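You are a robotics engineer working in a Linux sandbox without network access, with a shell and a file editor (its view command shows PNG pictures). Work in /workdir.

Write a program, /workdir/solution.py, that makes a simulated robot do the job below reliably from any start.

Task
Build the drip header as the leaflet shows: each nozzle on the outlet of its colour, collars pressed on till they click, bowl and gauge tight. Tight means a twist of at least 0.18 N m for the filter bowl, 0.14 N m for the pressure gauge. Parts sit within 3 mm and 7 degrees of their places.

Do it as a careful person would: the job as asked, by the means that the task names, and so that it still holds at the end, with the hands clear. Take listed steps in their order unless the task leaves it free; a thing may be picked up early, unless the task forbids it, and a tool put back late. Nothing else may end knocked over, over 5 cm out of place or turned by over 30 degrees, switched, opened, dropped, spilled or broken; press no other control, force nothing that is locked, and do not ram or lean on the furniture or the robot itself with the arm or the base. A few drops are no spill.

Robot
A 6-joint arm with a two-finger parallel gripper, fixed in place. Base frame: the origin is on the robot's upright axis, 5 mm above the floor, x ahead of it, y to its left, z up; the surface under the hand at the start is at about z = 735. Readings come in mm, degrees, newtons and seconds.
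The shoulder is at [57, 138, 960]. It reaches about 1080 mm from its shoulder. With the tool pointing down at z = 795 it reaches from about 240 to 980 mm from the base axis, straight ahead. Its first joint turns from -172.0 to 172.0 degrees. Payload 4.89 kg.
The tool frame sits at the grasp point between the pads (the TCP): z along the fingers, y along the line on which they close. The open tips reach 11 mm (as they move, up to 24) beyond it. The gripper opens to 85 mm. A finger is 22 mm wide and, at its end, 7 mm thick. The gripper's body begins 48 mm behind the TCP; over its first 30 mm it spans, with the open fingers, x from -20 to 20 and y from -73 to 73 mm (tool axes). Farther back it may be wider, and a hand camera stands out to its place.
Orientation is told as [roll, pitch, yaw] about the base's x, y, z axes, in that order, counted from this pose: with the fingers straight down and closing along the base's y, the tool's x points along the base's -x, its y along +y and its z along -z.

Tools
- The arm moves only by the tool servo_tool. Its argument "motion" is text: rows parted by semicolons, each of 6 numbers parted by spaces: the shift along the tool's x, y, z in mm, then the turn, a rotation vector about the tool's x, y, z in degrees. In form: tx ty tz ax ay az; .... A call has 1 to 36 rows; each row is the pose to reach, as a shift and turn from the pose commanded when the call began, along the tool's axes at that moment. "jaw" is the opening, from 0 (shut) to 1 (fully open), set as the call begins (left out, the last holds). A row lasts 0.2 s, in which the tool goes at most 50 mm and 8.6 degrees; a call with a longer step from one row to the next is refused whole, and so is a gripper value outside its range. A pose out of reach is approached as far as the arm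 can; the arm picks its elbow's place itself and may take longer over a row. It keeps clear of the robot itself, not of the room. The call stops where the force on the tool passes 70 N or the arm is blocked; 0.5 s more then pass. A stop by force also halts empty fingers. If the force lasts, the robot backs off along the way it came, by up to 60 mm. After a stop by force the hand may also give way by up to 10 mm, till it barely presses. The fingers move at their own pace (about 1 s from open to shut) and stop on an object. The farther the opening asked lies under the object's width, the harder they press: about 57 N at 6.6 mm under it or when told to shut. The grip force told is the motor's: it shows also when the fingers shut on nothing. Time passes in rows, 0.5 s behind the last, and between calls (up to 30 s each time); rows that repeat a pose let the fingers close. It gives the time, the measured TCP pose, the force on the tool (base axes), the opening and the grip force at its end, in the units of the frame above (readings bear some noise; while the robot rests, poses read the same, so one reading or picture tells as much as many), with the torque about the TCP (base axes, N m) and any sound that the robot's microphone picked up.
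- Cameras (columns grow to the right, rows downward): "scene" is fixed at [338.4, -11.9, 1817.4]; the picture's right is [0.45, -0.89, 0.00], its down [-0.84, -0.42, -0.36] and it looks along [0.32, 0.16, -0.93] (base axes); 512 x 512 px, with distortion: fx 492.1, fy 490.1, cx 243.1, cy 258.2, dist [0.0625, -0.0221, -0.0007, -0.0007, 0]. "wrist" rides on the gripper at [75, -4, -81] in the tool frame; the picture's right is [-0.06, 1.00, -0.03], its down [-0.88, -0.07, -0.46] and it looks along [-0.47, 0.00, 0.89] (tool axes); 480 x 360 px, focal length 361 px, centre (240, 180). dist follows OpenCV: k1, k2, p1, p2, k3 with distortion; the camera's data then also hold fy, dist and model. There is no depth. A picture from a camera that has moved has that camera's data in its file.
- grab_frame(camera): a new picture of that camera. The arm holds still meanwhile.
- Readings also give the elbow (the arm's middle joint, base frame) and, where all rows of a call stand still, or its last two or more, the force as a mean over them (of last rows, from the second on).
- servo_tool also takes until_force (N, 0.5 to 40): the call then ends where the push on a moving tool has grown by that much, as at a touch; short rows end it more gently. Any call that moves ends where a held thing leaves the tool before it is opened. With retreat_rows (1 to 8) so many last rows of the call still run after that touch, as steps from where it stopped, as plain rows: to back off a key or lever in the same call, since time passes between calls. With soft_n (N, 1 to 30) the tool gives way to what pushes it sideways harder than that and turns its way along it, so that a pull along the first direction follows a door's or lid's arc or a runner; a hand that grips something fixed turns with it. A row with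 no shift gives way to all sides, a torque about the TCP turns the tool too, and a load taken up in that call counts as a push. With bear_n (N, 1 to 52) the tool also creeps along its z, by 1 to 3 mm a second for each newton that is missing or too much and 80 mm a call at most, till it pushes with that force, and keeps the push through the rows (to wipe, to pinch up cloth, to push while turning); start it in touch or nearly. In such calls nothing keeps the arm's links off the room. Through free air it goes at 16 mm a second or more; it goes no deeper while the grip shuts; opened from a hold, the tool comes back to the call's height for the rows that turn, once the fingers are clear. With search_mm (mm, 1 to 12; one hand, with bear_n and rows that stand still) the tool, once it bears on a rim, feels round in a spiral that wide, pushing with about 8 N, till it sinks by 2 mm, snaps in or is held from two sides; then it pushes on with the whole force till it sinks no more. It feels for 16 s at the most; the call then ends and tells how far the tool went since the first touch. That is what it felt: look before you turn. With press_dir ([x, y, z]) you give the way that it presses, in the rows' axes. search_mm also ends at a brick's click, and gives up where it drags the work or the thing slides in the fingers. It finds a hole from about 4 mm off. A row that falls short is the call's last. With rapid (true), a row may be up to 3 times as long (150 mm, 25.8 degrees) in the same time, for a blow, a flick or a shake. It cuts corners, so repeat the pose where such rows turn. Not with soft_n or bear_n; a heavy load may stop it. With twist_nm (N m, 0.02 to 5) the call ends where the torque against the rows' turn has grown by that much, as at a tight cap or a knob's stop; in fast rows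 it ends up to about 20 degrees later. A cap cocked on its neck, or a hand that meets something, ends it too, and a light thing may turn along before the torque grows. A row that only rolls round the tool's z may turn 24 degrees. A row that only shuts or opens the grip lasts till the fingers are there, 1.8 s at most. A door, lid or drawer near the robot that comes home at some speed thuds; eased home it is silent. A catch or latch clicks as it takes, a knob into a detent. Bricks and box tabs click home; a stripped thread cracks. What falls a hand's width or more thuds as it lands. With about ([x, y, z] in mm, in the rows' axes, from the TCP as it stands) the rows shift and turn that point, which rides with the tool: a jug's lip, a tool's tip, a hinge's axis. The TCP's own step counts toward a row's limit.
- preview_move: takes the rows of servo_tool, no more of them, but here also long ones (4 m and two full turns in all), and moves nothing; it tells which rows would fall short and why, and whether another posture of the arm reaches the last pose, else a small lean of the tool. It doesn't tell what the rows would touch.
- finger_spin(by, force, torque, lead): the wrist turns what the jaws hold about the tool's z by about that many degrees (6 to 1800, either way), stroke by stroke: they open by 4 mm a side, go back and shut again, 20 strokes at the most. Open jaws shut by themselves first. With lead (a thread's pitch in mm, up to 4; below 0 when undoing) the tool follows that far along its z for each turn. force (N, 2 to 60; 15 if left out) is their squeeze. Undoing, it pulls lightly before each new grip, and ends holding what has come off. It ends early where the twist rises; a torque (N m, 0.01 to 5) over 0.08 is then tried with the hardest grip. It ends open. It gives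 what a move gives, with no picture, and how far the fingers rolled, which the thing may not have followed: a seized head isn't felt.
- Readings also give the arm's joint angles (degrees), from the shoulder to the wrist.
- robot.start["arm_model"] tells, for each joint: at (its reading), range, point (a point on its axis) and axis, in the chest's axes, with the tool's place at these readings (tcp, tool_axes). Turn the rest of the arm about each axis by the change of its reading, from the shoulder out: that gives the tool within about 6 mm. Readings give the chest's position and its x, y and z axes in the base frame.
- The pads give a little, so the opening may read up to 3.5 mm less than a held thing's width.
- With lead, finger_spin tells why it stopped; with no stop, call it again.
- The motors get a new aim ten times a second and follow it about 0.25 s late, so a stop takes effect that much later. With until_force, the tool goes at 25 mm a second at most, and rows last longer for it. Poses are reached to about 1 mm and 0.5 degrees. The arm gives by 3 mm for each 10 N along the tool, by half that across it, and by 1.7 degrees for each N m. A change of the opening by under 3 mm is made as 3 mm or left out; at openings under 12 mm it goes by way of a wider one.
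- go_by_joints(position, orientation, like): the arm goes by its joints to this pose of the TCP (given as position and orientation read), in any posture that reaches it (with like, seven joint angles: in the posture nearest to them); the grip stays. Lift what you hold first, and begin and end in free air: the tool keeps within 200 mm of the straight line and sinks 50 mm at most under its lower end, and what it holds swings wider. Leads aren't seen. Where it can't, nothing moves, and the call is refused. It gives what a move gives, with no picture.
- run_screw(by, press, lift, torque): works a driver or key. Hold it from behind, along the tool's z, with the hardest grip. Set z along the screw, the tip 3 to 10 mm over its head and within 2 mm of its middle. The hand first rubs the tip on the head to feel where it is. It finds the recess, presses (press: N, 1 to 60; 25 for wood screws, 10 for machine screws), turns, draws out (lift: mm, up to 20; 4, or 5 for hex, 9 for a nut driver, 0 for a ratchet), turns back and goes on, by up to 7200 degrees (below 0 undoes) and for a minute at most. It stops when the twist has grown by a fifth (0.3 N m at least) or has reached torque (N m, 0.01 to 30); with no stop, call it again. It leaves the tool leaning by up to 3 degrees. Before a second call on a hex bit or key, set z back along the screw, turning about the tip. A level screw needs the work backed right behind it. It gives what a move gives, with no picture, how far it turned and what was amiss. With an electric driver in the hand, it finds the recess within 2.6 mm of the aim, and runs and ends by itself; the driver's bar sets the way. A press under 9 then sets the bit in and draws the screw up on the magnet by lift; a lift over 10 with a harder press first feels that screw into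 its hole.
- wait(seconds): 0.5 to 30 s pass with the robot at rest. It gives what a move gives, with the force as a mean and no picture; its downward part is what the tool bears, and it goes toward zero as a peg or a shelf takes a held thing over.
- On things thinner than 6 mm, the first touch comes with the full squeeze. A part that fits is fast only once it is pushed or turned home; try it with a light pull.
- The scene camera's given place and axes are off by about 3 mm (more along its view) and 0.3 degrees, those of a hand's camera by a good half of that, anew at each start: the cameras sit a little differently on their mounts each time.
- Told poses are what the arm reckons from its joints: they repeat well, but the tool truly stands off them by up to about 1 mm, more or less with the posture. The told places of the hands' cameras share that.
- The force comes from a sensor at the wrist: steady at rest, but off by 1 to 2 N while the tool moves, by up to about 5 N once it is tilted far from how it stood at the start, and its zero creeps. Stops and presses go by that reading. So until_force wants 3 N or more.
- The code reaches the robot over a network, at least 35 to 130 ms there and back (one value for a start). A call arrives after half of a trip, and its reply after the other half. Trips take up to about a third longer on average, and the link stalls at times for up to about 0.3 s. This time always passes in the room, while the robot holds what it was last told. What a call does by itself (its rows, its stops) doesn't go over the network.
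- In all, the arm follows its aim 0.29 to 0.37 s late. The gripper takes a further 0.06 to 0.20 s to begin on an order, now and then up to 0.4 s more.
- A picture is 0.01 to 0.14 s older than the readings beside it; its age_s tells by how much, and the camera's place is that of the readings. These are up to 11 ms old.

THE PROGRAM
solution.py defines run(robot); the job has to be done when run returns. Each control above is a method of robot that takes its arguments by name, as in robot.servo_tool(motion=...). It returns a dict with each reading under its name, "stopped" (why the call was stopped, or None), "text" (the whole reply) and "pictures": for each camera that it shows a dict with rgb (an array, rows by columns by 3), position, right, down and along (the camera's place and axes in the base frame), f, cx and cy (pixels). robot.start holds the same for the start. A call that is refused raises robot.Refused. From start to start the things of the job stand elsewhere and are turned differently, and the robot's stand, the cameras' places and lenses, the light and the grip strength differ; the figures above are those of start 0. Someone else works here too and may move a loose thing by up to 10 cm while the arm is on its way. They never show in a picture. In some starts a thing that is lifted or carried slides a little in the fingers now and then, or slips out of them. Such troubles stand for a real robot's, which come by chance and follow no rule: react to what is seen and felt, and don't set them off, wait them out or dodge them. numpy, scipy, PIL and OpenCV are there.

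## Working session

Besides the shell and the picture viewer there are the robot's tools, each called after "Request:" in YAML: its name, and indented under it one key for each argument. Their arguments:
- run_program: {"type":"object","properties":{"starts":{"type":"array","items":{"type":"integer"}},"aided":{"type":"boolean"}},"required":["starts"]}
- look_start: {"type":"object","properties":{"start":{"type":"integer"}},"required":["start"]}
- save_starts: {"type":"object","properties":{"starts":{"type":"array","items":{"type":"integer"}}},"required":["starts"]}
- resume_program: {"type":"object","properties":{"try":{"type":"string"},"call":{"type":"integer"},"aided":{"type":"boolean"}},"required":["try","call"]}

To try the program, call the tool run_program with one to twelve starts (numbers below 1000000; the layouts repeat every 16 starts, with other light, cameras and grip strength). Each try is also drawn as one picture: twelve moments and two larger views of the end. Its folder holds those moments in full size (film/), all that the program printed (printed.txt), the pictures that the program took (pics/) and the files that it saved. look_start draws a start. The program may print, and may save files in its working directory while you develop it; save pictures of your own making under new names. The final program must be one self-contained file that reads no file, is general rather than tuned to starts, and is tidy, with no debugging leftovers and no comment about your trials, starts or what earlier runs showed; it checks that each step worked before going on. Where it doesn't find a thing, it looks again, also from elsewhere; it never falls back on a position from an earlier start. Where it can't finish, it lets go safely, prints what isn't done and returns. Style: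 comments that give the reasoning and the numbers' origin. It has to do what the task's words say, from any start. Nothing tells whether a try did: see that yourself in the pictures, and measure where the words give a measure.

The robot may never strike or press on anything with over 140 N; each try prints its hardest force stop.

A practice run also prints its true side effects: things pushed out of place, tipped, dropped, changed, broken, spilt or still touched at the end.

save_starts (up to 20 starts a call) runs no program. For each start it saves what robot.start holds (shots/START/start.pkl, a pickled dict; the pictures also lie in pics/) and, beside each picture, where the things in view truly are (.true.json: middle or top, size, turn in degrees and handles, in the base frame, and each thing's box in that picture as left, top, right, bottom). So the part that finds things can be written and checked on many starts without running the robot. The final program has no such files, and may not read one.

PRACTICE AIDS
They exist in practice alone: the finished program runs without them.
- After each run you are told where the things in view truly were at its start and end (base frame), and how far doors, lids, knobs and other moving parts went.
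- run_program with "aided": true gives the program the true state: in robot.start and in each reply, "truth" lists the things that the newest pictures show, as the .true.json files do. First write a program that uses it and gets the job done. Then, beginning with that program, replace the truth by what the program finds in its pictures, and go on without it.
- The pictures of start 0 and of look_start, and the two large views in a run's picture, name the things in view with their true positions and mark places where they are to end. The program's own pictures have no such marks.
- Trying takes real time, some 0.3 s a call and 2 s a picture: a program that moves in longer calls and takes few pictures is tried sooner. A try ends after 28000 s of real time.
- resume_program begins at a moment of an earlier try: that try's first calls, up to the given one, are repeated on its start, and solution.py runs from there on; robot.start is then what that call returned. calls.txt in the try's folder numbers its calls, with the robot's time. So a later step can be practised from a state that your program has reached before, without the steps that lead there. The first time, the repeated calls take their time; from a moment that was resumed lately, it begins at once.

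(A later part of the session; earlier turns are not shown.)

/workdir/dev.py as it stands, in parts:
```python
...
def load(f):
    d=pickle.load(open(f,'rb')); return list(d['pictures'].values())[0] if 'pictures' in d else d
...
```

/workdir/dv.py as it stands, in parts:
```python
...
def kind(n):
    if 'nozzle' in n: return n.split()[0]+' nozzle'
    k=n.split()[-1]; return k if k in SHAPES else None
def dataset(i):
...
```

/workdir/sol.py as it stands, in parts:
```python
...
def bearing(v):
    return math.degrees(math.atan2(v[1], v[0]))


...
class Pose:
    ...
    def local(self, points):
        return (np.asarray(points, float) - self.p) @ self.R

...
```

```bash
cd /workdir && cat src/a_head.py src/b_shapes.py
```

```text
import itertools
import math

import cv2
import numpy as np
from scipy.spatial.transform import Rotation

EX, EY, EZ = np.eye(3)


class Trouble(Exception):
    """A step did not work out; the message says what was seen or felt."""


# --------------------------------------------------------------------------
# Geometry
# --------------------------------------------------------------------------

def unit(v):
    return np.asarray(v, float) / (np.linalg.norm(v) + 1e-12)


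def turn(axis, degrees):
    """Rotation matrix about an axis."""
    return cv2.Rodrigues(unit(axis) * math.radians(degrees))[0]


def turn_vector(degrees):
    """Rotation matrix of a rotation vector."""
    return cv2.Rodrigues(np.radians(np.asarray(degrees, float)))[0]


def cross(a, b):
    """np.cross for two plain vectors, without its overhead."""
    return np.array([a[1] * b[2] - a[2] * b[1], a[2] * b[0] - a[0] * b[2], a[0] * b[1] - a[1] * b[0]])


def angle(a, b):
    return math.degrees(math.acos(np.clip(unit(a) @ unit(b), -1, 1)))


def heading(degrees):
    """Level unit vector."""
    return np.array([math.cos(math.radians(degrees)), math.sin(math.radians(degrees)), 0.0])


def bearing(v):
    return math.degrees(math.atan2(v[1], v[0]))


def frame_about(z, x_hint=EX):
    """Right-handed frame with the given z and an x as near to the hint as can be."""
    z = unit(z)
    if abs(z @ unit(x_hint)) > 0.999:
        x_hint = EY if abs(z[1]) < 0.9 else EX
    y = unit(cross(z, x_hint))
    return np.column_stack([cross(y, z), y, z])


def swing(a, b):
    """The least rotation that takes direction a to direction b."""
    axis = cross(a, b)
    return turn(axis if np.linalg.norm(axis) > 1e-9 else frame_about(a)[:, 0], angle(a, b))


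class Pose:
    """A place p and a rotation R; `a * b` chains two poses, `a(points)` maps points."""

    def __init__(self, p=(0, 0, 0), R=np.eye(3)):
        self.p, self.R = np.array(p, float), np.array(R, float)

    def __call__(self, points):
        return np.asarray(points, float) @ self.R.T + self.p

    def __mul__(self, other):
        return Pose(self(other.p), self.R @ other.R)

    def inverse(self):
        return Pose(-self.R.T @ self.p, self.R.T)

    def local(self, points):
        return (np.asarray(points, float) - self.p) @ self.R

    def shifted(self, by):
        return Pose(self.p + by, self.R)

    def rotation_to(self, other):
        """Rotation vector in degrees, in this pose's axes."""
        return Rotation.from_matrix(self.R.T @ other.R).as_rotvec(degrees=True)

    def toward(self, other, share):
        return Pose(self.p + share * (other.p - self.p), self.R @ turn_vector(share * self.rotation_to(other)))

    @property
    def axis(self):
        return self.R[:, 2]


FINGERS_DOWN = np.diag([-1.0, 1.0, -1.0])


def told_pose(reply):
    turned = Rotation.from_euler("xyz", reply["orientation"], degrees=True).as_matrix()
    return Pose(reply["position"], turned @ FINGERS_DOWN)


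class Kinematics:
    """Closed-form inverse kinematics in the elbow-up posture that the arm starts in.

    Shoulder, elbow and first wrist joint are parallel, so the arm is a two-link
    chain in a vertical plane. The lengths are measured on robot.start["arm_model"].
    """

    TOOL_AT_ZERO = np.array([[-1.0, 0, 0], [0, 0, 1], [0, 1, 0]])  # tool axes with all joints at 0

    def __init__(self, start):
        model, joints = start["arm_model"], [0, 1, 3, 4, 5, 6]
        point, axis = np.array(model["point"])[joints], np.array(model["axis"])[joints]
        self.limits = np.array(model["range"])[joints]
        self.foot = point[0] + start["chest position"]
        tool_z = np.array(model["tool_axes"][2])
        self.upper = np.linalg.norm(cross(point[2] - point[1], axis[1]))
        self.fore = np.linalg.norm(cross(point[3] - point[2], axis[1]))
        self.side = (point[4] - point[0]) @ axis[1]
        self.wrist = abs((point[5] - point[4]) @ axis[4])
        self.hand = (np.array(model["tcp"]) - point[4]) @ tool_z

    def solve(self, pose, margin=4.0):
        """Six joint angles and the arm's joint centres, or None out of reach."""
        centre = pose.p - self.hand * pose.axis
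        x, y, z = centre - self.foot
        if math.hypot(x, y) < self.side + 60:
            return None
        q1 = math.atan2(y, x) - math.asin(self.side / math.hypot(x, y))
        ahead, left = np.array([math.cos(q1), math.sin(q1), 0]), np.array([-math.sin(q1), math.cos(q1), 0])
        M = np.array([ahead, left, EZ]) @ pose.R @ self.TOOL_AT_ZERO.T
        q5 = math.acos(max(-1.0, min(1.0, M[1, 1])))
        pitch, q6 = math.atan2(-M[0, 1], -M[2, 1]), math.atan2(-M[1, 0], M[1, 2])
        u = x * ahead[0] + y * ahead[1] - self.wrist * math.cos(pitch)
        v = z + self.wrist * math.sin(pitch)
        cos_elbow = (u * u + v * v - self.upper ** 2 - self.fore ** 2) / (2 * self.upper * self.fore)
        if abs(cos_elbow) > 1:
            return None
        q3 = math.acos(cos_elbow)
        q2 = math.atan2(u, v) - math.atan2(self.fore * math.sin(q3), self.upper + self.fore * cos_elbow)
        q = np.degrees([q1, q2, q3, q2 + q3 - pitch, q5, q6])
        # A nearly straight elbow or wrist is singular: small tool steps need large joint steps there.
        if (q < self.limits[:, 0] + margin).any() or (q > self.limits[:, 1] - margin).any() \
                or q[2] < 4 * margin or not 5 * margin < q[4] < 180 - 5 * margin:
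            return None
        elbow = self.foot + self.upper * (math.sin(q2) * ahead + math.cos(q2) * EZ)
        first = self.foot + u * ahead + v * EZ
        return q, np.array([elbow, first, first + self.side * left, centre])

    def forward(self, q):
        q1, q2, q3, q4, q5, q6 = q
        plane, pitch = turn(EZ, q1), turn(EY, q2 + q3 - q4)
        centre = turn(EY, q2)[:, 2] * self.upper + turn(EY, q2 + q3)[:, 2] * self.fore \
            + self.side * EY + self.wrist * pitch[:, 0]
        R = plane @ pitch @ turn(EX, -q5) @ turn(EY, q6) @ self.TOOL_AT_ZERO
        return Pose(self.foot + plane @ centre + self.hand * R[:, 2], R)


# --------------------------------------------------------------------------
# Shapes
#
# All sizes are in mm for a header that is 410 mm long, read off rectified
# close-up pictures. A kit is a few percent larger or smaller as a whole; that
# one scale is measured on the header.
# --------------------------------------------------------------------------

class Shape:
    """A body of revolution about z.

    `profile` runs from the underside out, up the wall and in over the top. Each
    row is (radius, height, shows as an edge, material of the stretch that follows).
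    """

    CELL = 0.25  # mm per cell of the cross-section that rays are tested against

    def __init__(self, profile):
        self.profile = profile
        rz = np.array([row[:2] for row in profile], float)
        self.radius, self.low, self.height = rz[:, 0].max(), rz[:, 1].min(), rz[:, 1].max()
        self.middle = (self.low + self.height) / 2
        self.span = math.hypot(self.radius, self.height - self.middle)
        self.rings = np.array([(r * math.cos(a), r * math.sin(a), z) for r, z in rz
                               for a in np.linspace(0, 2 * math.pi, 24, endpoint=False)])
        cells = np.round((rz - [0, self.low]) / self.CELL).astype(np.int32) + [0, 2]
        section = np.zeros(tuple(cells.max(0)[::-1] + 3), np.uint8)
        cv2.fillPoly(section, [cells.astype(np.int32)], 1)
        self.section = cv2.erode(section, np.ones((5, 5), np.uint8)) > 0  # a point doesn't hide itself
        self.skin, self.skin_normal, self.skin_material = self._sample_skin(3.0)
        self._outlines = {}

    def _stretches(self):
        for (r0, z0, _, material), (r1, z1, _, _) in zip(self.profile, self.profile[1:]):
            yield r0, z0, r1, z1, material, math.hypot(r1 - r0, z1 - z0)

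    def _sample_skin(self, spacing):
        points, normals, materials = [], [], []
        for r0, z0, r1, z1, material, length in self._stretches():
            count = max(1, round(length / spacing))
            for share in (np.arange(count) + 0.5) / count:
                r, z = r0 + share * (r1 - r0), z0 + share * (z1 - z0)
                for a in np.linspace(0, 2 * math.pi, max(3, round(2 * math.pi * r / spacing)), endpoint=False):
                    points.append((r * math.cos(a), r * math.sin(a), z))
                    normals.append(np.array([(z1 - z0) * math.cos(a), (z1 - z0) * math.sin(a), r0 - r1]) / length)
                    materials.append(material)
        return np.array(points), np.array(normals), np.array(materials)

    def hides(self, points, eye, steps=40):
        """Which of the points are hidden from the eye by this body (all in its own frame)."""
        way = eye - points
        way /= np.linalg.norm(way, axis=1, keepdims=True)
        to_middle = self.middle * EZ - points
        nearest = (to_middle * way).sum(1)
        half = np.sqrt(np.maximum(self.span ** 2 - (to_middle ** 2).sum(1) + nearest ** 2, 0))
        near = np.flatnonzero((half > 0) & (nearest + half > 0))
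        first, last = np.maximum(nearest - half, 0)[near], (nearest + half)[near]
        along = first[:, None] + (last - first)[:, None] * np.linspace(0, 1, steps)
        ray = points[near, None] + along[..., None] * way[near, None]
        rows = np.clip(((ray[..., 2] - self.low) / self.CELL + 2.5).astype(int), 0, self.section.shape[0] - 1)
        cols = np.minimum((np.hypot(ray[..., 0], ray[..., 1]) / self.CELL + 0.5).astype(int), self.section.shape[1] - 1)
        hidden = np.zeros(len(points), bool)
        hidden[near] = self.section[rows, cols].any(1)
        return hidden

    def outline(self, polar, distance):
        """What an eye in the x-z plane sees: edge points, their tangents, skin points, their materials."""
        key = round(polar / 3), round(math.log(distance) * 8)
        if key not in self._outlines:
            polar, distance = math.radians(key[0] * 3), math.exp(key[1] / 8)
            eye = np.array([distance * math.sin(polar) + 1e-6, 0, self.middle + distance * math.cos(polar)])
            points, tangents = self._edges(eye)
            seen = ~self.hides(points, eye, 150)
            to_eye = eye - self.skin
            facing = (to_eye * self.skin_normal).sum(1) / np.linalg.norm(to_eye, axis=1) > 0.35
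            skin = np.flatnonzero(facing & (self.skin_material != ""))
            skin = skin[~self.hides(self.skin[skin], eye, 100)]
            self._outlines[key] = points[seen], tangents[seen], self.skin[skin], self.skin_material[skin]
        return self._outlines[key]

    def _edges(self, eye, spacing=2.0):
        points, tangents = [], []
        for r, z, shows, _ in self.profile:
            if shows:
                for a in np.linspace(0, 2 * math.pi, round(2 * math.pi * r / spacing), endpoint=False):
                    points.append((r * math.cos(a), r * math.sin(a), z))
                    tangents.append((-math.sin(a), math.cos(a), 0))
        for r0, z0, r1, z1, _, length in self._stretches():
            if z1 - z0 < 2:  # flat, or the wall of a bore: no silhouette
                continue
            count = max(1, round(length / spacing))
            for share in (np.arange(count) + 0.5) / count:
                r, z = r0 + share * (r1 - r0), z0 + share * (z1 - z0)
                c = (r + (r1 - r0) / (z1 - z0) * (eye[2] - z)) / eye[0]  # where the sight line grazes the cone
                for s in (-1, 1) if abs(c) < 1 else ():
                    s *= math.sqrt(1 - c * c)
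                    points.append((r * c, r * s, z))
                    tangents.append(np.array([(r1 - r0) * c, (r1 - r0) * s, z1 - z0]) / length)
        return np.array(points, float).reshape(-1, 3), np.array(tangents, float).reshape(-1, 3)


class Body:
    """A shape somewhere: its underside's centre is at pose.p."""

    def __init__(self, shape, pose, scale):
        self.shape, self.pose, self.scale = shape, pose, scale

    def at(self, height):
        """The point on the axis at this nominal height."""
        return self.pose.p + self.pose.axis * height * self.scale

    @property
    def centre(self):
        return self.at(self.shape.middle)

    @property
    def tilt(self):
        return angle(self.pose.axis, EZ)

    def placed(self, pose):
        return Body(self.shape, pose, self.scale)

    def points(self):
        return self.pose(self.shape.skin * self.scale)

    def rims(self):
        return self.pose(self.shape.rings * self.scale)

    def hides(self, points, eye):
        return self.shape.hides(self.pose.local(points) / self.scale, self.pose.local(eye) / self.scale)

    def outline(self, eye):
        to_eye = eye - self.centre
        R = frame_about(self.pose.axis, to_eye)
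        edge, tangent, skin, material = self.shape.outline(angle(to_eye, self.pose.axis),
                                                           np.linalg.norm(to_eye) / self.scale)
        return edge @ R.T * self.scale + self.pose.p, tangent @ R.T, skin @ R.T * self.scale + self.pose.p, material


def nozzle_shape(colour):
    return Shape([(0, 12, 0, ""), (8.8, 12, 0, ""), (8.8, 0, 1, colour), (12.4, 0, 1, colour), (12.5, 10.3, 1, colour),
                  (9, 11, 0, colour), (8.9, 30.2, 1, colour), (7, 32, 0, colour), (4, 32, 0, colour),
                  (4, 35, 0, colour), (5, 35, 0, colour), (4.3, 41, 0, colour), (5, 41, 0, colour),
                  (3.3, 47.8, 1, ""), (0, 48, 0, "")])


COLOURS = ("red", "yellow", "blue", "green")  # the outlets' order from the inlet, as on the leaflet

SHAPES = {
    "cartridge": Shape([(6.4, 0.8, 1, ""), (7.4, 0, 0, "orange"), (13, 0.5, 1, "orange"), (13, 59.5, 1, "orange"),
                        (7.4, 60, 0, ""), (6.4, 59.2, 1, ""), (6.4, 0.8, 0, "")]),
    "bowl": Shape([(0, 75, 0, ""), (18, 75, 0, ""), (18, 18, 0, ""), (22.5, 18, 0, "black"), (22.5, 0, 1, "black"),
                   (27.1, 0, 1, "black"), (27.2, 17.8, 1, "black"), (20.1, 18, 0, "grey"), (20.1, 75, 0, "black"),
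                   (20.3, 75, 0, "black"), (20.3, 80, 1, "black"), (0, 80, 0, "")]),
    "gauge": Shape([(0, 9, 0, ""), (5, 9, 0, ""), (5, 0, 0, "brass"), (10.5, 0, 1, "brass"), (10.5, 12, 0, ""),
                    (21, 12.3, 1, ""), (21, 27.5, 0, ""), (19.3, 29.2, 1, "white"), (0, 29.2, 0, "")]),
    "strainer": Shape([(0, 0, 0, "white"), (8.3, 1.3, 1, "white"), (8.2, 4.9, 1, "grey"), (8.2, 25.1, 1, "white"),
                       (8.3, 28.7, 1, "white"), (0, 30, 0, "")]),
    "collar": Shape([(9.4, 21, 0, ""), (13.2, 21, 0, ""), (13.2, 0, 1, "grey"), (16.6, 0.4, 1, "grey"),
                     (16.5, 24.8, 1, "grey"), (9.4, 25, 1, "black"), (9.4, 21, 0, "")]),
    **{colour + " nozzle": nozzle_shape(colour) for colour in COLOURS},
}

# The header, in its own frame: x from the inlet to the outlets, y away from the coloured dots,
# z = 0 on the board.
FILTER_X, GAUGE_X = -147.0, -74.7
OUTLET_X = dict(zip(COLOURS, (-11.5, 45.8, 103.1, 160.4)))
PLATE_TOP, DOT_Y = 10.2, -27.0
OUTLET_TOP, FILTER_TOP, SPIGOT_TOP, BOSS_TOP, STUD_TOP = 65.5, 59.0, 84.5, 51.4, 60.5

HEADER_PIECES = {
    "filter head": (Pose((FILTER_X, 0, 0)), Shape([
        (0, 40, 0, ""), (22, 40, 0, "black"), (22, FILTER_TOP, 1, "black"), (5.7, FILTER_TOP, 0, "black"),
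        (5.7, SPIGOT_TOP - 1, 1, ""), (0, SPIGOT_TOP, 0, "")])),
    "gauge boss": (Pose((GAUGE_X, 0, 0)), Shape([
        (0, 40, 0, ""), (9.8, 40, 0, "black"), (9.8, BOSS_TOP, 1, "black"), (4.7, BOSS_TOP, 0, "brass"),
        (4.7, STUD_TOP - 0.5, 0, "brass"), (0, STUD_TOP, 0, "")])),
    "pipe": (Pose((0, 0, 27.2), turn(EY, 90)), Shape([
        (0, -184, 0, ""), (12.8, -184, 0, "black"), (12.8, 196, 0, ""), (0, 196, 0, "")])),
    **{colour + " outlet": (Pose((x, 0, 0)), Shape([
        (0, 41.9, 0, ""), (12.8, 41.9, 1, colour), (12.6, 56.7, 1, "black"),
        (12.4, OUTLET_TOP, 1, "black"), (8.8, OUTLET_TOP, 1, ""), (8.8, 44, 0, ""), (0, 44, 0, "")]))
       for colour, x in OUTLET_X.items()},
    **{colour + " dot": (Pose((x, DOT_Y, 0)), Shape([(8.9, PLATE_TOP, 1, colour), (0, PLATE_TOP, 0, "")]))
       for colour, x in OUTLET_X.items()},
}


def header_bodies(pose, scale):
    return {name: Body(shape, pose * Pose(offset.p * scale, offset.R), scale)
            for name, (offset, shape) in HEADER_PIECES.items()}


# --------------------------------------------------------------------------
# The hand's shape
# --------------------------------------------------------------------------

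FULL_GAP = 85.0


def tip_reach(gap):
    """How far the fingertips lie beyond the TCP: they swing on 57.5 mm links, 11 mm open and 24 mm shut."""
    return math.sqrt(57.5 ** 2 - (min(gap, FULL_GAP) / 2 - 5.7) ** 2) - 33.0


def hand_boxes(gap):
    """The hand as boxes (low corner, high corner) in the tool frame; the first two are the fingertips."""
    y, tip = gap / 2, tip_reach(gap)
    fingers = [((-11, y, tip - 18), (11, y + 7.5, tip)),
               ((-11, y, tip - 36), (11, y + 12, tip - 18)),
               ((-14, y, tip - 45), (14, y + 24, tip - 36)),
               ((-20, y - 8, -62), (20, y + 34, tip - 43))]
    boxes = [box for (x0, y0, z0), (x1, y1, z1) in fingers
             for box in (((x0, y0, z0), (x1, y1, z1)), ((x0, -y1, z0), (x1, -y0, z1)))]
    boxes += [((-20, -30, -62), (20, 30, -48)),     # palm
              ((-20, -73, -95), (20, 73, -58)),     # knuckles
              ((-42, -42, -200), (42, 42, -80)),    # motor housing and sensor
              ((-62, -22, -140), (-30, 22, -92)),   # connector box
              ((30, -20, -118), (100, 20, -68))]    # camera and its bracket
    return np.array(boxes, float)


def box_corners(boxes):
    pick = np.array(list(itertools.product((0, 1), repeat=3)))
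    return boxes[:, pick, np.arange(3)]
```

```bash
cd /workdir && cat src/c_vision.py src/e_world.py src/f_arm.py
```

```text
# --------------------------------------------------------------------------
# Pictures, and fitting shapes to their edges
# --------------------------------------------------------------------------

def camera_pose(picture):
    axes = np.column_stack([picture["right"], picture["down"], picture["along"]])
    return Pose(picture["position"], Rotation.from_matrix(axes).as_matrix())


class View:
    """A wrist picture with its camera's place."""

    def __init__(self, picture, mount, gap, correction=Pose()):
        self.told = camera_pose(picture)
        self.camera = self.told * correction
        self.f = picture["f"]
        self.middle = np.array([picture["cx"], picture["cy"]]) - 0.5  # array index of the optical axis
        self.rgb = cv2.GaussianBlur(picture["rgb"].astype(np.float32), (0, 0), 0.7)
        self.free = np.zeros(self.rgb.shape[:2], np.uint8)  # 1 where the fingers aren't in the way
        self.free[2:-2, 2:-2] = 1
        for corners in box_corners(hand_boxes(gap)[:8]):
            seen = (mount * correction).local(corners)
            seen[:, 2] = np.maximum(seen[:, 2], 5)
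            hull = cv2.convexHull(np.round(self.f * seen[:, :2] / seen[:, 2:] + self.middle).astype(np.int32))
            cv2.fillConvexPoly(self.free, hull, 0)
            cv2.polylines(self.free, [hull], True, 0, 9)
        self.maps = {}

    @property
    def eye(self):
        return self.camera.p

    def project(self, points, camera=None):
        seen = (camera or self.camera).local(points)
        return self.f * seen[..., :2] / np.maximum(seen[..., 2:], 1.0) + self.middle

    def on_level(self, pixels, z):
        """Where the sight lines of these pixels meet a level plane."""
        flat = (np.asarray(pixels, float) - self.middle) / self.f
        way = np.concatenate([flat, np.ones(flat.shape[:-1] + (1,))], -1) @ self.camera.R.T
        return self.eye + way * (z - self.eye[2]) / np.minimum(way[..., 2:], -1e-3)

    def read(self, image, pixels):
        """Nearest-pixel values; beyond the picture, those of its border."""
        cols = np.clip((pixels[..., 0] + 0.5).astype(int), 0, image.shape[1] - 1)
        rows = np.clip((pixels[..., 1] + 0.5).astype(int), 0, image.shape[0] - 1)
        return image[rows, cols]

    def shows(self, points):
        return self.read(self.free, self.project(points)) > 0

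    def normals(self, points, tangents):
        """Pixels of edge points and the edge's normal there."""
        pixels = self.project(points)
        along = self.project(points + 0.1 * tangents) - pixels
        along /= np.linalg.norm(along, axis=1, keepdims=True) + 1e-9
        return pixels, along[:, ::-1] * [1, -1]

    def edges(self, blur):
        """Edge direction (as a doubled angle) times a strength that saturates at 1.

        Saturation makes a faint grey-on-grey rim count as much as a bright one, while
        grain and soft shadows, below about 4 grey levels per pixel, count for little.
        """
        if ("edges", blur) not in self.maps:
            if blur:
                field = cv2.GaussianBlur(self.edges(0), (0, 0), blur)
            else:
                gx, gy = (cv2.Sobel(self.rgb, cv2.CV_32F, *order, scale=1 / 8) for order in ((1, 0), (0, 1)))
                xx, xy, yy = (gx * gx).mean(2), (gx * gy).mean(2), (gy * gy).mean(2)
                field = np.dstack([xx - yy, 2 * xy]) * (self.free / (xx + yy + 4.0 ** 2))[..., None]
            self.maps["edges", blur] = field
        return self.maps["edges", blur]

    def snap(self, pixels, normals, reach):
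        """Offset along each normal to the strongest edge within reach (pixels), and that edge's weight."""
        steps = np.arange(-math.ceil(reach) - 1, math.ceil(reach) + 1.1, 0.5)
        sideways = normals[:, None, ::-1] * [1, -1]
        line = pixels[:, None] + steps[:, None] * normals[:, None]
        strip = sum(cv2.remap(self.rgb, (line + k * sideways).astype(np.float32), None, cv2.INTER_LINEAR,
                              borderMode=cv2.BORDER_REPLICATE) for k in (-1, 0, 1)) / 3
        slope = np.sqrt(((strip[:, 2:] - strip[:, :-2]) ** 2).mean(2))
        left, mid, right, steps = slope[:, :-2], slope[:, 1:-1], slope[:, 2:], steps[2:-2]
        merit = ((mid >= left) & (mid > right)) * np.sqrt(mid) * np.exp(-(steps / reach) ** 2)
        pick = np.arange(len(pixels)), merit.argmax(1)
        bend = np.minimum(left[pick] - 2 * mid[pick] + right[pick], -1e-6)
        offset = steps[pick[1]] + np.clip(0.25 * (left[pick] - right[pick]) / bend, -0.25, 0.25)
        return offset, (merit[pick] > 0) * mid[pick] ** 2 / (mid[pick] ** 2 + 6.0 ** 2)


def visible_edges(view, body, others=()):
    points, tangents = body.outline(view.eye)[:2]
    keep = view.shows(points)
    for other in others:
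        if other is not body and keep.any():
            keep[keep] = ~other.hides(points[keep], view.eye)
    return points[keep], tangents[keep]


def fit_edges(model, start, spread, views, reaches, others=()):
    """Adjusts parameters until the model's edges lie on the pictures' edges.

    model(parameters) gives (bodies, cameras): the bodies to fit and a camera pose for each
    view. `spread` is how far each parameter may be expected from `start`; `reaches` lists
    the search width in mm for each round.
    """
    start, spread = np.array(start, float), np.array(spread, float)
    x = np.zeros(len(start))  # in units of the spread
    for reach in reaches:
        bodies, cameras = model(start + x * spread)
        nudged = [model(start + (x + 1e-3 * step) * spread) for step in np.eye(len(x))]
        rows, misses, weights, widths = [], [], [], []
        for i, (view, camera) in enumerate(zip(views, cameras)):
            view.camera = camera
            for j, body in enumerate(bodies):
                points, tangents = visible_edges(view, body, [*bodies, *others])
                if len(points) < 4:
                    continue
                pixels, normals = view.normals(points, tangents)
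                width = max(1.5, reach * view.f / np.linalg.norm(body.centre - view.eye))
                miss, weight = view.snap(pixels, normals, width)
                own = body.pose.local(points) / body.scale
                rows.append(np.column_stack([
                    ((view.project(moved[j].pose(own * moved[j].scale), eyes[i]) - pixels) * normals).sum(1) / 1e-3
                    for moved, eyes in nudged]))
                misses.append(miss)
                weights.append(weight)
                widths.append(np.full(len(miss), 0.35 * width))
        if not rows:
            break
        J, miss, weight, width = np.vstack(rows), *map(np.concatenate, (misses, weights, widths))
        step = np.zeros(len(x))
        for loosen in (3.0, 1.5, 1.0):  # Cauchy weights, so that wrong edges fade out
            w = weight / (1 + ((miss - J @ step) / (loosen * width)) ** 2)
            step = np.linalg.solve(J.T @ (w[:, None] * J) + np.eye(len(x)), J.T @ (w * miss) - x)
        x += step
    result = start + x * spread
    for view, camera in zip(views, model(result)[1]):
        view.camera = camera
    return result


def fit_body(body, views, reaches=(3, 2, 1.2, 0.8), shift=6.0, lean=10.0, others=()):
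    """The body moved and tilted onto its edges; shift (mm) and lean (degrees) say how sure the guess is."""
    centre, R = body.centre, body.pose.R

    def model(x):
        turned = R @ turn_vector((x[3], x[4], 0))
        pose = Pose(centre + x[:3] - turned[:, 2] * body.shape.middle * body.scale, turned)
        return [body.placed(pose)], [view.camera for view in views]

    spread = [*np.broadcast_to(shift, 3), *np.broadcast_to(lean, 2)]
    return model(fit_edges(model, np.zeros(5), spread, views, reaches, others))[0][0]


def edge_agreement(body, views, others=()):
    """Mean match of the body's outline with the pictures' edges: 1 is perfect, 0 is chance."""
    total = count = 0
    for view in views:
        points, tangents = visible_edges(view, body, others)
        if len(points):
            pixels, n = view.normals(points, tangents)
            doubled = np.column_stack([n[:, 0] ** 2 - n[:, 1] ** 2, 2 * n[:, 0] * n[:, 1]])
            total += (view.read(view.edges(0), pixels) * doubled).sum()
            count += len(points)
    return total / (count + 10)


# --------------------------------------------------------------------------
# What the arm has to keep clear of
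# --------------------------------------------------------------------------

BOARD_THICKNESS = 8.5
TABLE_HALF_LENGTH = 600.0  # from the header's middle; a taller bench with jars stands beyond the inlet end
LEAFLET_WIDTH, LEAFLET_HEIGHT, LEAFLET_LEAN = 420.0, 297.0, 27.0  # an A3 sheet on a stand


def lattice(*ranges, step):
    axes = [np.linspace(low, high, int(math.ceil((high - low) / step)) + 1) for low, high in ranges]
    return np.stack(np.meshgrid(*axes), -1).reshape(-1, len(axes))


def box_distances(boxes, points):
    """Signed distance of each point (columns) from each box (rows)."""
    outside = np.maximum(boxes[:, None, 0] - points, points - boxes[:, None, 1])
    return np.linalg.norm(np.maximum(outside, 0), axis=2) + np.minimum(outside.max(2), 0)


class World:
    """The table top, the board, the header, the leaflet and the parts."""

    def __init__(self, header, scale):
        self.header, self.scale = header, scale
        self.pieces = header_bodies(header, scale)
        self.board = None     # (least x, least y), (greatest x, greatest y) in the header's frame
        self.leaflet = None   # pose of the middle of the sheet's lower edge, x along that edge
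        self.loose = []       # parts lying about
        self.fitted = {}      # parts on the header, by (kind, place)

    @property
    def board_z(self):
        return self.header.p[2]

    @property
    def table_z(self):
        return self.board_z - BOARD_THICKNESS

    def over_board(self, points):
        """How far points lie inside the board's rim, seen from above."""
        flat = self.header.local(points)[..., :2]
        return np.minimum(flat - self.board[0], self.board[1] - flat).min(-1)

    def floor(self, points):
        return np.where(self.over_board(points) > 0, self.board_z, self.table_z)

    def fixed_clouds(self):
        s, (low, high) = self.scale, self.board
        rim = [lattice((x0, x1), (y0, y1), (0, 0), step=4) for x0, y0, x1, y1 in (
            (low[0], low[1], high[0], low[1]), (low[0], high[1], high[0], high[1]),
            (low[0], low[1], low[0], high[1]), (high[0], low[1], high[0], high[1]))]
        plate = lattice((-196, 206), (-41, 41), (PLATE_TOP, PLATE_TOP), step=5) * s
        inlet = lattice((-207, -183), (-17, 17), (12, 44), step=5) * s
        foot = lattice((FILTER_X - 22, FILTER_X + 22), (-22, 22), (10, 40), step=7) * s
        clouds = [self.header(points) for points in (*rim, plate, inlet, foot)]
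        clouds += [body.points() for body in self.pieces.values()]
        bench = lattice((-TABLE_HALF_LENGTH - 5,) * 2, (-400, 500), (0, 100), step=12)
        jars = lattice((-TABLE_HALF_LENGTH - 35,) * 2, (-400, 500), (100, 380), step=15)
        clouds += [self.header(bench), self.header(jars)]
        sheet = lattice((-LEAFLET_WIDTH / 2 - 8, LEAFLET_WIDTH / 2 + 8), (0, LEAFLET_HEIGHT + 8), (8, 8), step=12)
        stand = lattice((-LEAFLET_WIDTH / 2 - 8, LEAFLET_WIDTH / 2 + 8), (0, 200), (10, 10), step=12)
        clouds += [self.leaflet(sheet @ turn(EX, 90 - LEAFLET_LEAN).T), self.leaflet(stand)]
        return clouds


class Obstacles:
    """Surface points of everything but the named bodies, bundled so that far bundles can be skipped."""

    def __init__(self, world, kinematics, without=()):
        self.world, self.kinematics = world, kinematics
        bodies = [b for b in (*world.loose, *world.fitted.values()) if not any(b is w for w in without)]
        points = np.vstack(world.fixed_clouds() + [np.vstack([b.points(), b.rims()]) for b in bodies])
        cells = np.floor(points / 36).astype(np.int64) @ [1, 1000, 1000000]
        order = np.argsort(cells)
        self.bundles = np.split(points[order], np.flatnonzero(np.diff(cells[order])) + 1)
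        self.centres = np.array([(b.min(0) + b.max(0)) / 2 for b in self.bundles])
        self.radii = np.array([np.linalg.norm(b - c, axis=1).max() for b, c in zip(self.bundles, self.centres)])

    def hand_clearance(self, pose, boxes, enough):
        """Least distance of the boxes from the room; counted only up to `enough`."""
        corners = pose(box_corners(boxes).reshape(-1, 3))
        least = min(enough, (corners[:, 2] - self.world.floor(corners)).min())
        near = np.flatnonzero(np.linalg.norm(self.centres - pose(-70 * EZ), axis=1) < 230)
        rough = box_distances(boxes, pose.local(self.centres[near])) - self.radii[near]
        close = rough < least
        if least > -3 and close.any():
            points = np.vstack([self.bundles[i] for i in near[close.any(0)]])
            least = min(least, box_distances(boxes[close.any(1)], pose.local(points)).min())
        return least

    def arm_clearance(self, pose, joints):
        """Least distance of forearm and wrist from the room; their housings fit in 60 mm round the joints."""
        elbow, first, second, centre = joints
        spine = np.array([elbow + share * (first - elbow) for share in (0.5, 0.7, 0.85, 1)] +
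                         [(first + second) / 2, second, (second + centre) / 2, centre])
        apart = np.linalg.norm(spine[:, None] - self.centres, axis=2) - self.radii
        return min(apart.min(), spine[:, 2].min() - self.world.board_z) - 60

    def clearance(self, pose, boxes, enough=15.0):
        """Least distance of the robot from the room, or -inf out of reach."""
        solved = self.kinematics.solve(pose)
        if solved is None:
            return -math.inf
        return self.hand_clearance(pose, boxes, min(enough, self.arm_clearance(pose, solved[1])))


# --------------------------------------------------------------------------
# Moving the arm
# --------------------------------------------------------------------------

ROW_MM, ROW_DEGREES = 45.0, 8.0  # a little under what servo_tool allows in one row


class Arm:
    """The robot's controls, in terms of poses."""

    def __init__(self, robot):
        self.robot, self.kinematics = robot, Kinematics(robot.start)
        self._note(robot.start)
        self.mount = self.pose.inverse() * camera_pose(robot.start["pictures"]["wrist"])
        self.correction = Pose()  # the camera's true place in its told frame

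    def _note(self, reply):
        self.reply, self.pose = reply, told_pose(reply)
        self.force, self.gap = np.array(reply["force"], float), reply["finger_gap"]
        return reply

    @property
    def joints(self):
        return np.delete(self.reply["joint angles"], 2)  # the third reading is a place holder

    def call(self, control, **arguments):
        return self._note(getattr(self.robot, control)(**arguments))

    def rows(self, rows, **options):
        return self.call("servo_tool", motion="; ".join(" ".join(f"{v:.2f}" for v in row) for row in rows), **options)

    def follow(self, poses, **options):
        """One row for each pose; returns why the arm was stopped, or None."""
        for first in range(0, len(poses), 20):  # 20 rows turn less than 180 degrees
            rows = [[*self.pose.local(pose.p), *self.pose.rotation_to(pose)] for pose in poses[first:first + 20]]
            if self.rows(rows, **options)["stopped"]:
                return self.reply["stopped"]
        return None

    def line(self, goal, step=ROW_MM, **options):
        """Straight to the goal, `step` mm a row."""
        count = math.ceil(max(np.linalg.norm(goal.p - self.pose.p) / step,
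                              np.linalg.norm(self.pose.rotation_to(goal)) / ROW_DEGREES, 1))
        return self.follow([self.pose.toward(goal, (i + 1) / count) for i in range(count)] + [goal], **options)

    def settle(self, goal, within=0.15):
        """Takes out the millimetre by which a move misses its goal."""
        for _ in range(3):
            if np.linalg.norm(goal.p - self.pose.p) < within and np.linalg.norm(self.pose.rotation_to(goal)) < 0.25:
                return
            self.line(goal)

    def jaw(self, gap):
        self.rows([np.zeros(6)], jaw=float(np.clip(gap / FULL_GAP, 0, 1)))

    def view(self):
        picture = self.robot.grab_frame(camera="wrist")["pictures"]["wrist"]
        return View(picture, self.mount, self.gap, self.correction)

    def looking_at(self, point, distance, azimuth, slant):
        """Tool pose that has the camera look at a point, toward an azimuth and `slant` degrees off the plumb."""
        along = heading(azimuth) * math.sin(math.radians(slant)) - EZ * math.cos(math.radians(slant))
        right = heading(azimuth + 90)
        return Pose(point - distance * along, np.column_stack([right, cross(along, right), along])) * self.mount.inverse()

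    def _leg(self, start, start_joints, goal):
        """Poses on a straight line, turned the way the joints allow; None if it leaves the arm's reach."""
        solved = self.kinematics.solve(goal)
        if solved is None:
            return None
        change = solved[0] - start_joints

        def pose_at(share):
            return Pose(start.p + share * (goal.p - start.p), self.kinematics.forward(start_joints + share * change).R)

        marks = [pose_at(share) for share in np.linspace(0, 1, 9)]
        turning = 8 * max(np.linalg.norm(a.rotation_to(b)) for a, b in zip(marks, marks[1:]))
        count = math.ceil(max(np.linalg.norm(goal.p - start.p) / ROW_MM, 1.05 * turning / ROW_DEGREES, 1))
        poses = [pose_at((i + 1) / count) for i in range(count)]
        solutions = [self.kinematics.solve(pose, margin=1.5) for pose in poses]
        if any(s is None for s in solutions) or \
                np.abs(np.diff([start_joints] + [s[0] for s in solutions], axis=0)).max() > 45:
            return None
        return poses

    def _raised(self, pose, lift, pull):
        inward = unit((self.kinematics.foot - pose.p) * [1, 1, 0])
        return pose.shifted(lift * EZ + pull * inward)

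    def route(self, goal, obstacles, boxes):
        """Rows to the goal that keep clear of the room: direct if that is safe, else up and over."""
        start = self.pose

        def room(pose):
            solved = self.kinematics.solve(pose, margin=0)
            arm = obstacles.arm_clearance(pose, solved[1]) if solved else 20
            return obstacles.hand_clearance(pose, boxes, min(20, arm))

        wanted = min(20, room(start), room(goal)) - 2 if obstacles else 0
        top = max(start.p[2], goal.p[2])
        for lift, pull in [(None, 0)] + list(itertools.product((0, 50, 110, 190), (0, 70, 160))):
            stops = [goal] if lift is None else [self._raised(start, top + lift - start.p[2], pull),
                                                 self._raised(goal, top + lift - goal.p[2], pull), goal]
            poses, here, joints = [], start, self.joints
            for stop in stops:
                leg = self._leg(here, joints, stop)
                if leg is None:
                    break
                poses += leg + [stop]  # the repeated row keeps the arm from cutting the corner
                here, joints = stop, self.kinematics.solve(stop)[0]
            else:
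                halves = [a.toward(b, 0.5) for a, b in zip([start] + poses, poses)]
                if obstacles is None or all(room(pose) >= wanted for pose in poses + halves):
                    return poses
        return None

    def travel(self, goal, obstacles, boxes=None):
        poses = self.route(goal, obstacles, hand_boxes(self.gap) if boxes is None else boxes)
        if poses is None:
            raise Trouble("no clear way for the arm")
        if self.follow(poses):
            raise Trouble("the arm was stopped on its way: " + str(self.reply["stopped"]))
```

```bash
cd /workdir && cat t_mech.py; cat dv.py; cat build.sh; cat mont.py; ls runs
```

```text
import pickle
def say(a,tag):
    r=a.reply
    extra=[l for l in r['text'].split('\n') if not l.startswith(('time','position','orientation','force:','torque:','finger_gap','gripper_force','joint','elbow','chest'))]
    print(tag,'t',r['time'],'p',W.header.local(a.pose.p).round(2),'F',r['force'],'T',r['torque'],'gap',r['finger_gap'],r['gripper_force'],r['stopped'],extra)
def run(robot):
    global W
    np.set_printoptions(precision=2,suppress=True,linewidth=170)
    a=Arm(robot); truth={}
    for t in robot.start['truth']: truth[t['name'],tuple(t['centre'])]=t
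    H=Pose([667,127,746],turn(EZ,-57))
    H=HH; s=SS; yaw=bearing(H.R[:,0])
    V=[]
    for x,az,el in [(75,90,28),(75,0,28),(20,180,28),(-100,180,28),(-100,90,5),(-60,90,50),(-110,0,28)]:
        a.travel(a.looking_at(H([x,0,40]),280,yaw+az,el),None); V.append(a.view())
    def model(x):
        corr=Pose(x[5:8],turn_vector(x[8:11]))
        return list(header_bodies(Pose(H.p+x[:3],turn(EZ,x[3])@H.R),x[4]).values()),[v.told*corr for v in V]
    x=fit_edges(model,[0,0,0,0,s,0,0,0,0,0,0],[10,10,10,2,.05,2,2,2,.2,.2,.2],V,(4,3,2,1.2,.8,.8)); print(x)
    H=Pose(H.p+x[:3],turn(EZ,x[3])@H.R); s=x[4]; a.correction=Pose(x[5:8],turn_vector(x[8:11]))
    W=World(H,s); W.board=np.array([[-415,-48],[422,145.]]); W.leaflet=H*Pose([58,245,-8],turn(EZ,4))
    def kind(n):
        if 'nozzle' in n: return n.split()[0]+' nozzle'
        k=n.split()[-1]; return k if k in SHAPES else None
    parts={}
    for t in truth.values():
        k=kind(t['name'])
        if k:
            b=Body(SHAPES[k],Pose(np.array(t['centre'])-EZ*SHAPES[k].middle*s),s); W.loose.append(b)
            if not t['tilt']: parts.setdefault(k,[]).append(b)
    def down(az): return turn(EZ,az)@FINGERS_DOWN
    def fetch(k,tipz,width,under,x,seat,place_az):
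        b=parts[k].pop(0); O=Obstacles(W,a.kinematics); vs=[]
        for az in (-40,40):
            a.travel(a.looking_at(b.centre,220,bearing(b.centre)+az,28),O); vs.append(a.view())
        W.loose=[u for u in W.loose if u is not b]; b0=b; b=fit_body(b,vs,lean=.01); print(k,b.centre-b0.centre)
        O=Obstacles(W,a.kinematics); g=width*s; op=2*b.shape.radius*s+10
        p=b.at(tipz)+EZ*tip_reach(g)
        az=max(range(-90,91,15),key=lambda az:O.clearance(Pose(p,down(az)),hand_boxes(op))-abs(az)*.01)
        G=Pose(p,down(az)); print('az',az,O.clearance(G,hand_boxes(op)))
        a.travel(G.shifted(EZ*70),O); a.jaw(op); say(a,'open'); a.line(G.shifted(EZ*5),20); a.settle(G); say(a,'at'); print(a.pose.p-G.p)
        a.jaw(g-under); say(a,'shut'); a.rows([np.zeros(6)]*3); say(a,'still')
        held=a.pose.inverse()*b.pose; held.p[1]=0
        a.line(G.shifted(EZ*130),25); say(a,'lifted')
        T=Pose(H(np.array([x,0,seat])*s),np.eye(3)); R=down(yaw+place_az)
        hov=Pose(T.p+EZ*12-R@held.p,R)
        a.travel(hov.shifted(EZ*70),Obstacles(W,a.kinematics)); a.line(hov,20); a.settle(hov); v=a.view()
        hb=fit_body(b.placed(a.pose*held),[v],shift=1.0,lean=1.5); h2=a.pose.inverse()*hb.pose; print('held',held.p,h2.p,h2.axis)
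        def m2(x): return list(header_bodies(H.shifted(x),s).values()),[v.camera]
        d=fit_edges(m2,np.zeros(3),[1,1,1],[v],(2,1.2,.8),[hb]); print('hdr',d)
        pickle.dump((v,hb,H.shifted(d),s),open(f'hov_{k}.pkl','wb')) if 0 else None
        hov=Pose(T.p+d+EZ*4-R@h2.p,R); a.settle(hov); say(a,'hover')
        return b,h2,hov
    def z(h): return round(float(H.local((a.pose*h).p)[2]/s),2)
    b,h,hov=fetch('cartridge',38,26,3,FILTER_X,SPIGOT_TOP,0)
    a.line(hov.shifted(-EZ*36),5,until_force=5); say(a,'in'); print('bottom z',z(h)); a.view()
    a.rows([np.zeros(6)]*3); say(a,'still'); print('bottom z',z(h))
    a.line(a.pose.shifted(-EZ*3),5); say(a,'+3'); print('bottom z',z(h))
    a.line(a.pose.shifted(EZ*3),5); say(a,'-3'); print('bottom z',z(h))
    a.jaw(45); say(a,'open'); a.line(a.pose.shifted(EZ*90)); a.view(); a.jaw(85)
    b,h,hov=fetch('bowl',55,40.3,4,FILTER_X,FILTER_TOP+60,0)
    a.line(hov.shifted(-EZ*50),8,until_force=5); say(a,'in'); print('bottom z',z(h)); a.view()
    a.line(hov.shifted(-EZ*90),5,until_force=5); say(a,'in'); print('bottom z',z(h)); a.view()
    a.call('finger_spin',by=360,force=20,torque=0.25,lead=2); say(a,'spin'); print('bottom z',z(h)); a.view()
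    a.call('finger_spin',by=720,force=20,torque=0.25,lead=2); say(a,'spin'); print('bottom z',z(h)); a.view()
HH=Pose([647.0, 128.0, 748.0],turn(EZ,-49));SS=0.96
from sol import *
import pickle,time
np.set_printoptions(precision=2,suppress=True,linewidth=170)
SETS=(0,2,4,5,6,8,10,11,12,13,14)
def kind(n):
    if 'nozzle' in n: return n.split()[0]+' nozzle'
    k=n.split()[-1]; return k if k in SHAPES else None
def dataset(i):
    rec,tr=pickle.load(open(f'/workdir/data/{i}.pkl','rb'))
    mount=told_pose(rec[0]).inverse()*camera_pose(rec[0]['pictures']['wrist'])
    h=[t for t in tr if 'pipe' in t['name']][0]
    H=Pose([*h['centre'][:2],h['foot_top_z'][0]],turn(EZ,h['yaw']))
    parts=[]
    for t in tr:
        if kind(t['name']) and all(np.linalg.norm(np.array(t['centre'])-u['centre'])>15 for u in parts): parts.append(t)
    return rec,mount,H,h['size'][0]/410,parts
def draw(view,bodies,k=2,others=(),box=None,col=(255,0,255)):
    im=cv2.resize(np.clip(view.rgb[:,:,::-1],0,255).astype(np.uint8),None,fx=k,fy=k,interpolation=cv2.INTER_CUBIC)
    im[cv2.resize(view.free,None,fx=k,fy=k,interpolation=0)==0]//=np.array([1,2,1],np.uint8)
    for b in bodies:
        P,_=visible_edges(view,b,[*bodies,*others])
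        for u in (view.project(P)+.5)*k-.5:
            cv2.circle(im,tuple(int(round(x)) for x in u),0 if k<3 else 1,col,-1)
    if box is not None:
        c,w=box; u=((view.project(c)+.5)*k).astype(int); w=int(w*k)
        im=np.pad(im,((2*w,2*w),(2*w,2*w),(0,0))); u=np.clip(u,-w,np.array(im.shape[1::-1])-3*w)+2*w; im=im[u[1]-w:u[1]+w,u[0]-w:u[0]+w]
    return im[::-1,::-1].copy()
def grid(ims,cols,size=None):
    if size: ims=[cv2.resize(i,(size,size),interpolation=cv2.INTER_AREA) for i in ims]
    ims=list(ims)
    while len(ims)%cols: ims.append(ims[0]*0)
    return np.vstack([np.hstack(ims[i:i+cols]) for i in range(0,len(ims),cols)])
def calib(views,H,s,reaches=(4,3,2,1.2,.8,.8)):
    def model(x):
        corr=Pose(x[5:8],turn_vector(x[8:11]))
        return list(header_bodies(Pose(H.p+x[:3],turn(EZ,x[3])@H.R),x[4]).values()),[v.told*corr for v in views]
    x=fit_edges(model,[0,0,0,0,s,0,0,0,0,0,0],[10,10,10,2,.05,2,2,2,.2,.2,.2],views,reaches)
    return Pose(H.p+x[:3],turn(EZ,x[3])@H.R),x[4],Pose(x[5:8],turn_vector(x[8:11])),x
cd /workdir; cat src/[a-z]_*.py > sol.py
import sys,cv2,numpy as np,pickle
# usage: mont.py out cols scale files...
out,cols,sc=sys.argv[1],int(sys.argv[2]),float(sys.argv[3])
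ims=[]
for f in sys.argv[4:]:
    if f.endswith('.pkl'):
        d=pickle.load(open(f,'rb')); d=d.get('pictures',{'x':d}); im=list(d.values())[0]['rgb'][:,:,::-1].copy()
    else: im=cv2.imread(f)
    im=im[::-1,::-1].copy() if "FLIP" in __import__("os").environ else im
    im=cv2.resize(im,None,fx=sc,fy=sc,interpolation=cv2.INTER_CUBIC if sc>1 else cv2.INTER_AREA)
    cv2.putText(im,f.split('/')[-1][:24],(3,14),0,0.45,(255,0,255),1)
    ims.append(im)
h=max(i.shape[0] for i in ims);w=max(i.shape[1] for i in ims)
rows=-(-len(ims)//cols);M=np.zeros((rows*h,cols*w,3),np.uint8)
for k,i in enumerate(ims): M[k//cols*h:k//cols*h+i.shape[0],k%cols*w:k%cols*w+i.shape[1]]=i
cv2.imwrite(out,M)
002_start1
003_start0
004_start0
006_start0
006_start1
006_start2
006_start3
007_start3
008_start2
009_start0
009_start10
009_start11
009_start12
009_start13
009_start14
009_start4
009_start5
009_start6
009_start8
010_start10
```

View /workdir/start0/pics/000_scene.png

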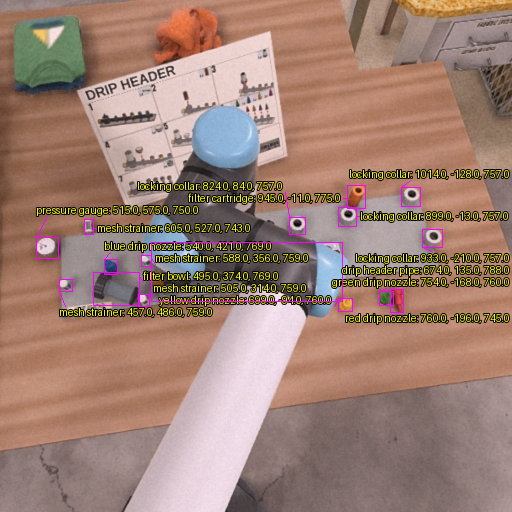

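```bash
cd /workdir && ls runs/010_start10 runs/010_start10/pics | head -70; cat runs/010_start10/printed.txt | tail -30; cat runs/010_start10/calls.txt | tail -12; ls v | tail -50
```

```text
runs/010_start10:
calls.txt
film
film.png
pics
printed.txt
solution.py

runs/010_start10/pics:
000_scene.json
000_scene.png
000_wrist.json
000_wrist.png
002_wrist.json
002_wrist.png
005_wrist.json
005_wrist.png
009_wrist.json
009_wrist.png
011_wrist.json
011_wrist.png
014_wrist.json
014_wrist.png
016_wrist.json
016_wrist.png
019_wrist.json
019_wrist.png
021_wrist.json
021_wrist.png
024_wrist.json
024_wrist.png
043_wrist.json
043_wrist.png
049_wrist.json
049_wrist.png
056_wrist.json
056_wrist.png
060_wrist.json
060_wrist.png
062_wrist.json
062_wrist.png
081_wrist.json
081_wrist.png
087_wrist.json
087_wrist.png
089_wrist.json
089_wrist.png
092_wrist.json
092_wrist.png
095_wrist.json
095_wrist.png
hdr [-0.2   0.29  0.46]
hover t 56.8 p [-141.21   -0.29  145.03] F [-0.5, 0.2, -1.0] T [-0.03, -0.07, 0.0] gap 24.7 17.4 None []
in t 59.1 p [-140.62    0.39  118.73] F [-0.3, -0.2, 0.1] T [0.03, -0.02, -0.01] gap 24.7 18.0 stopped in row 8: the force on the tool changed by as much as was asked; the commanded pose now lies on the row's line, as far along as the tool got ["stopped in row 8: the force on the tool changed by as much as was asked; the commanded pose now lies on the row's line, as far along as the tool got"]
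bottom z 61.02
still t 60.6 p [-140.62    0.39  118.73] F [-0.2, 0.0, -0.4] T [0.0, -0.05, 0.0] gap 24.7 17.7 None ['mean force: [-0.25, -0.06, -0.17]']
bottom z 61.02
+3 t 61.8 p [-140.62    0.39  118.63] F [-2.0, -0.3, 6.8] T [-0.01, -0.01, 0.0] gap 24.7 17.3 None []
bottom z 60.92
-3 t 62.9 p [-140.55    0.46  118.73] F [-0.1, -0.1, 0.0] T [0.04, -0.03, 0.0] gap 24.7 17.2 None []
bottom z 61.02
open t 64.3 p [-140.55    0.46  118.73] F [-0.3, -0.1, -0.3] T [0.03, -0.05, 0.0] gap 45.2 0.1 None ['mean force: [-0.28, -0.17, -0.29]']
bowl [-0.49  0.76 -0.94]
az 0 15.0
open t 77.7 p [-358.06   94.9   143.13] F [-0.3, 0.4, -0.9] T [-0.05, -0.04, 0.0] gap 61.9 0.0 None ['mean force: [-0.33, 0.39, -0.86]']
at t 82.9 p [-357.91   94.77   73.53] F [-0.6, 0.1, -0.2] T [-0.01, -0.09, 0.0] gap 61.9 0.0 None []
[-0.11 -0.16  0.  ]
shut t 84.5 p [-357.83   94.71   73.63] F [-0.2, -0.2, -0.4] T [0.02, -0.02, 0.0] gap 38.5 17.1 None ['mean force: [-0.15, 0.02, -0.38]']
still t 85.8 p [-357.83   94.71   73.63] F [0.2, 0.2, -0.2] T [-0.02, 0.03, 0.0] gap 38.5 17.9 None ['mean force: [-0.12, 0.03, -0.37]']
lifted t 88.0 p [-357.92   94.91  203.43] F [-0.2, 0.2, -1.0] T [-0.02, -0.02, 0.0] gap 38.5 18.0 None []
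held [-0.37  0.   75.64] [-0.86  0.14 74.51] [ 0.04  0.   -1.  ]
hdr [-0.23  0.47  0.48]
hover t 99.3 p [-141.92   -0.2   193.13] F [-0.2, -0.3, -0.5] T [0.04, -0.03, 0.01] gap 38.5 17.8 None []
in t 102.2 p [-142.87    0.09  142.53] F [-0.2, 0.0, -0.8] T [0.0, -0.01, 0.0] gap 38.5 17.4 None []
bottom z 71.03
in t 104.1 p [-141.86   -0.12  125.43] F [0.2, -0.8, 0.9] T [0.1, -0.01, 0.01] gap 38.5 17.6 stopped in row 6: the force on the tool changed by as much as was asked; the commanded pose now lies on the row's line, as far along as the tool got ["stopped in row 6: the force on the tool changed by as much as was asked; the commanded pose now lies on the row's line, as far along as the tool got"]
bottom z 53.18
spin t 135.2 p [-141.49   -0.31  123.53] F [0.1, 0.4, -0.2] T [-0.05, 0.03, 0.0] gap 57.2 0.0 None ['mean force: [0.11, 0.09, -0.49]', 'fingers rolled: 360.0', 'strokes: 4']
bottom z 51.19
spin t 188.4 p [-142.97    0.58  121.63] F [-0.1, -0.2, -0.9] T [0.03, 0.0, -0.01] gap 56.4 0.1 the twist at the wrist rose to the torque asked for ['mean force: [-0.08, -0.08, -0.73]', 'fingers rolled: 529.0', 'strokes: 6', 'stopped: the twist at the wrist rose to the torque asked for']
bottom z 49.2
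65 95.8 s grab_frame
66 97.0 s servo_tool
67 98.1 s servo_tool
68 99.3 s servo_tool
69 102.2 s servo_tool
70 102.4 s grab_frame
71 104.1 s servo_tool
72 104.2 s grab_frame
73 135.2 s finger_spin
74 135.3 s grab_frame
75 188.4 s finger_spin
76 188.6 s grab_frame
a.png
b.png
sc0.png
sc1.png
wr.png
```

```bash
cd /workdir && cat > show_truth.py <<'E'
import sys
from dv import *
for i in map(int,sys.argv[1:]):
    rec,mount,H,s,parts=dataset(i)
    print(i,H.p,round(bearing(H.R[:,0])),round(s,3))
    for t in parts: print('  ',kind(t['name']),H.local(t['centre']).round(),'tilt',t.get('tilt'),'r',round(np.hypot(*t['centre'][:2])))
E
python3 show_truth.py 10; python3 -c "
import pickle
d=pickle.load(open('shots/10/start.pkl','rb'))
print(d.keys()); print(d['text'])
rec,tr=pickle.load(open('data/10.pkl','rb'))
for t in tr[:30]:
    if 'pipe' in t['name'] or 'gauge' in t['name']: print(t)
"; ls v pics | head
```

```text
10 [647. 127. 747.] -49 0.956
   cartridge [222.  56.  29.] tilt 0 r 835
   strainer [-315.   72.   14.] tilt 0 r 644
   red nozzle [-273.    3.   23.] tilt 0 r 577
   strainer [-332.    7.   14.] tilt 0 r 579
   strainer [-292.  166.   -1.] tilt 90 r 739
   blue nozzle [318.  56.  23.] tilt 0 r 901
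   strainer [-383.  140.   14.] tilt 0 r 713
   green nozzle [331. -44.  23.] tilt 0 r 845
   bowl [-358.   94.   38.] tilt 0 r 666
   gauge [-453.  -44.    5.] tilt 0 r 542
   collar [ 3. 86. 12.] tilt 0 r 737
   collar [460.   0.   3.] tilt 0 r 974
   collar [280. 129.  12.] tilt 0 r 928
   collar [357. 160.   8.] tilt 18 r 1003
   yellow nozzle [ 267. -173.   14.] tilt 0 r 717
dict_keys(['stopped', 'text', 'time', 'position', 'orientation', 'force', 'torque', 'finger_gap', 'gripper_force', 'joint angles', 'elbow', 'chest position', 'chest axes', 'pictures', 'arm_model'])
time: 0.0
position: [595.8, -198.1, 1103.7]
orientation: [0.0, -0.1, 0.0]
force: [0.4, -0.2, -0.1]
torque: [0.03, 0.06, 0.0]
finger_gap: 85.3
gripper_force: 0.0
joint angles: [-33.9, 8.7, 0.0, 86.3, 95.1, 89.9, -33.9]
elbow: [116.8, -30.2, 1380.1]
chest position: [0.1, -0.1, 960.0]
chest axes: [[1.0, 0.0003, 0.0], [-0.0003, 1.0, 0.0], [0.0, 0.0, 1.0]]
{'name': 'pressure gauge', 'centre': [317.0, 440.0, 752.0], 'size': [40.0, 40.0, 28.0], 'yaw': -161.0, 'tilt': 0, 'foot_top_z': [738.0, 766.0]}
{'name': 'drip header pipe', 'centre': [647.0, 127.0, 788.0], 'size': [392.0, 77.0, 82.0], 'yaw': -49.0, 'tilt': 0, 'foot_top_z': [747.0, 829.0]}
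pics:

v:
a.png
b.png
sc0.png
sc1.png
wr.png
```

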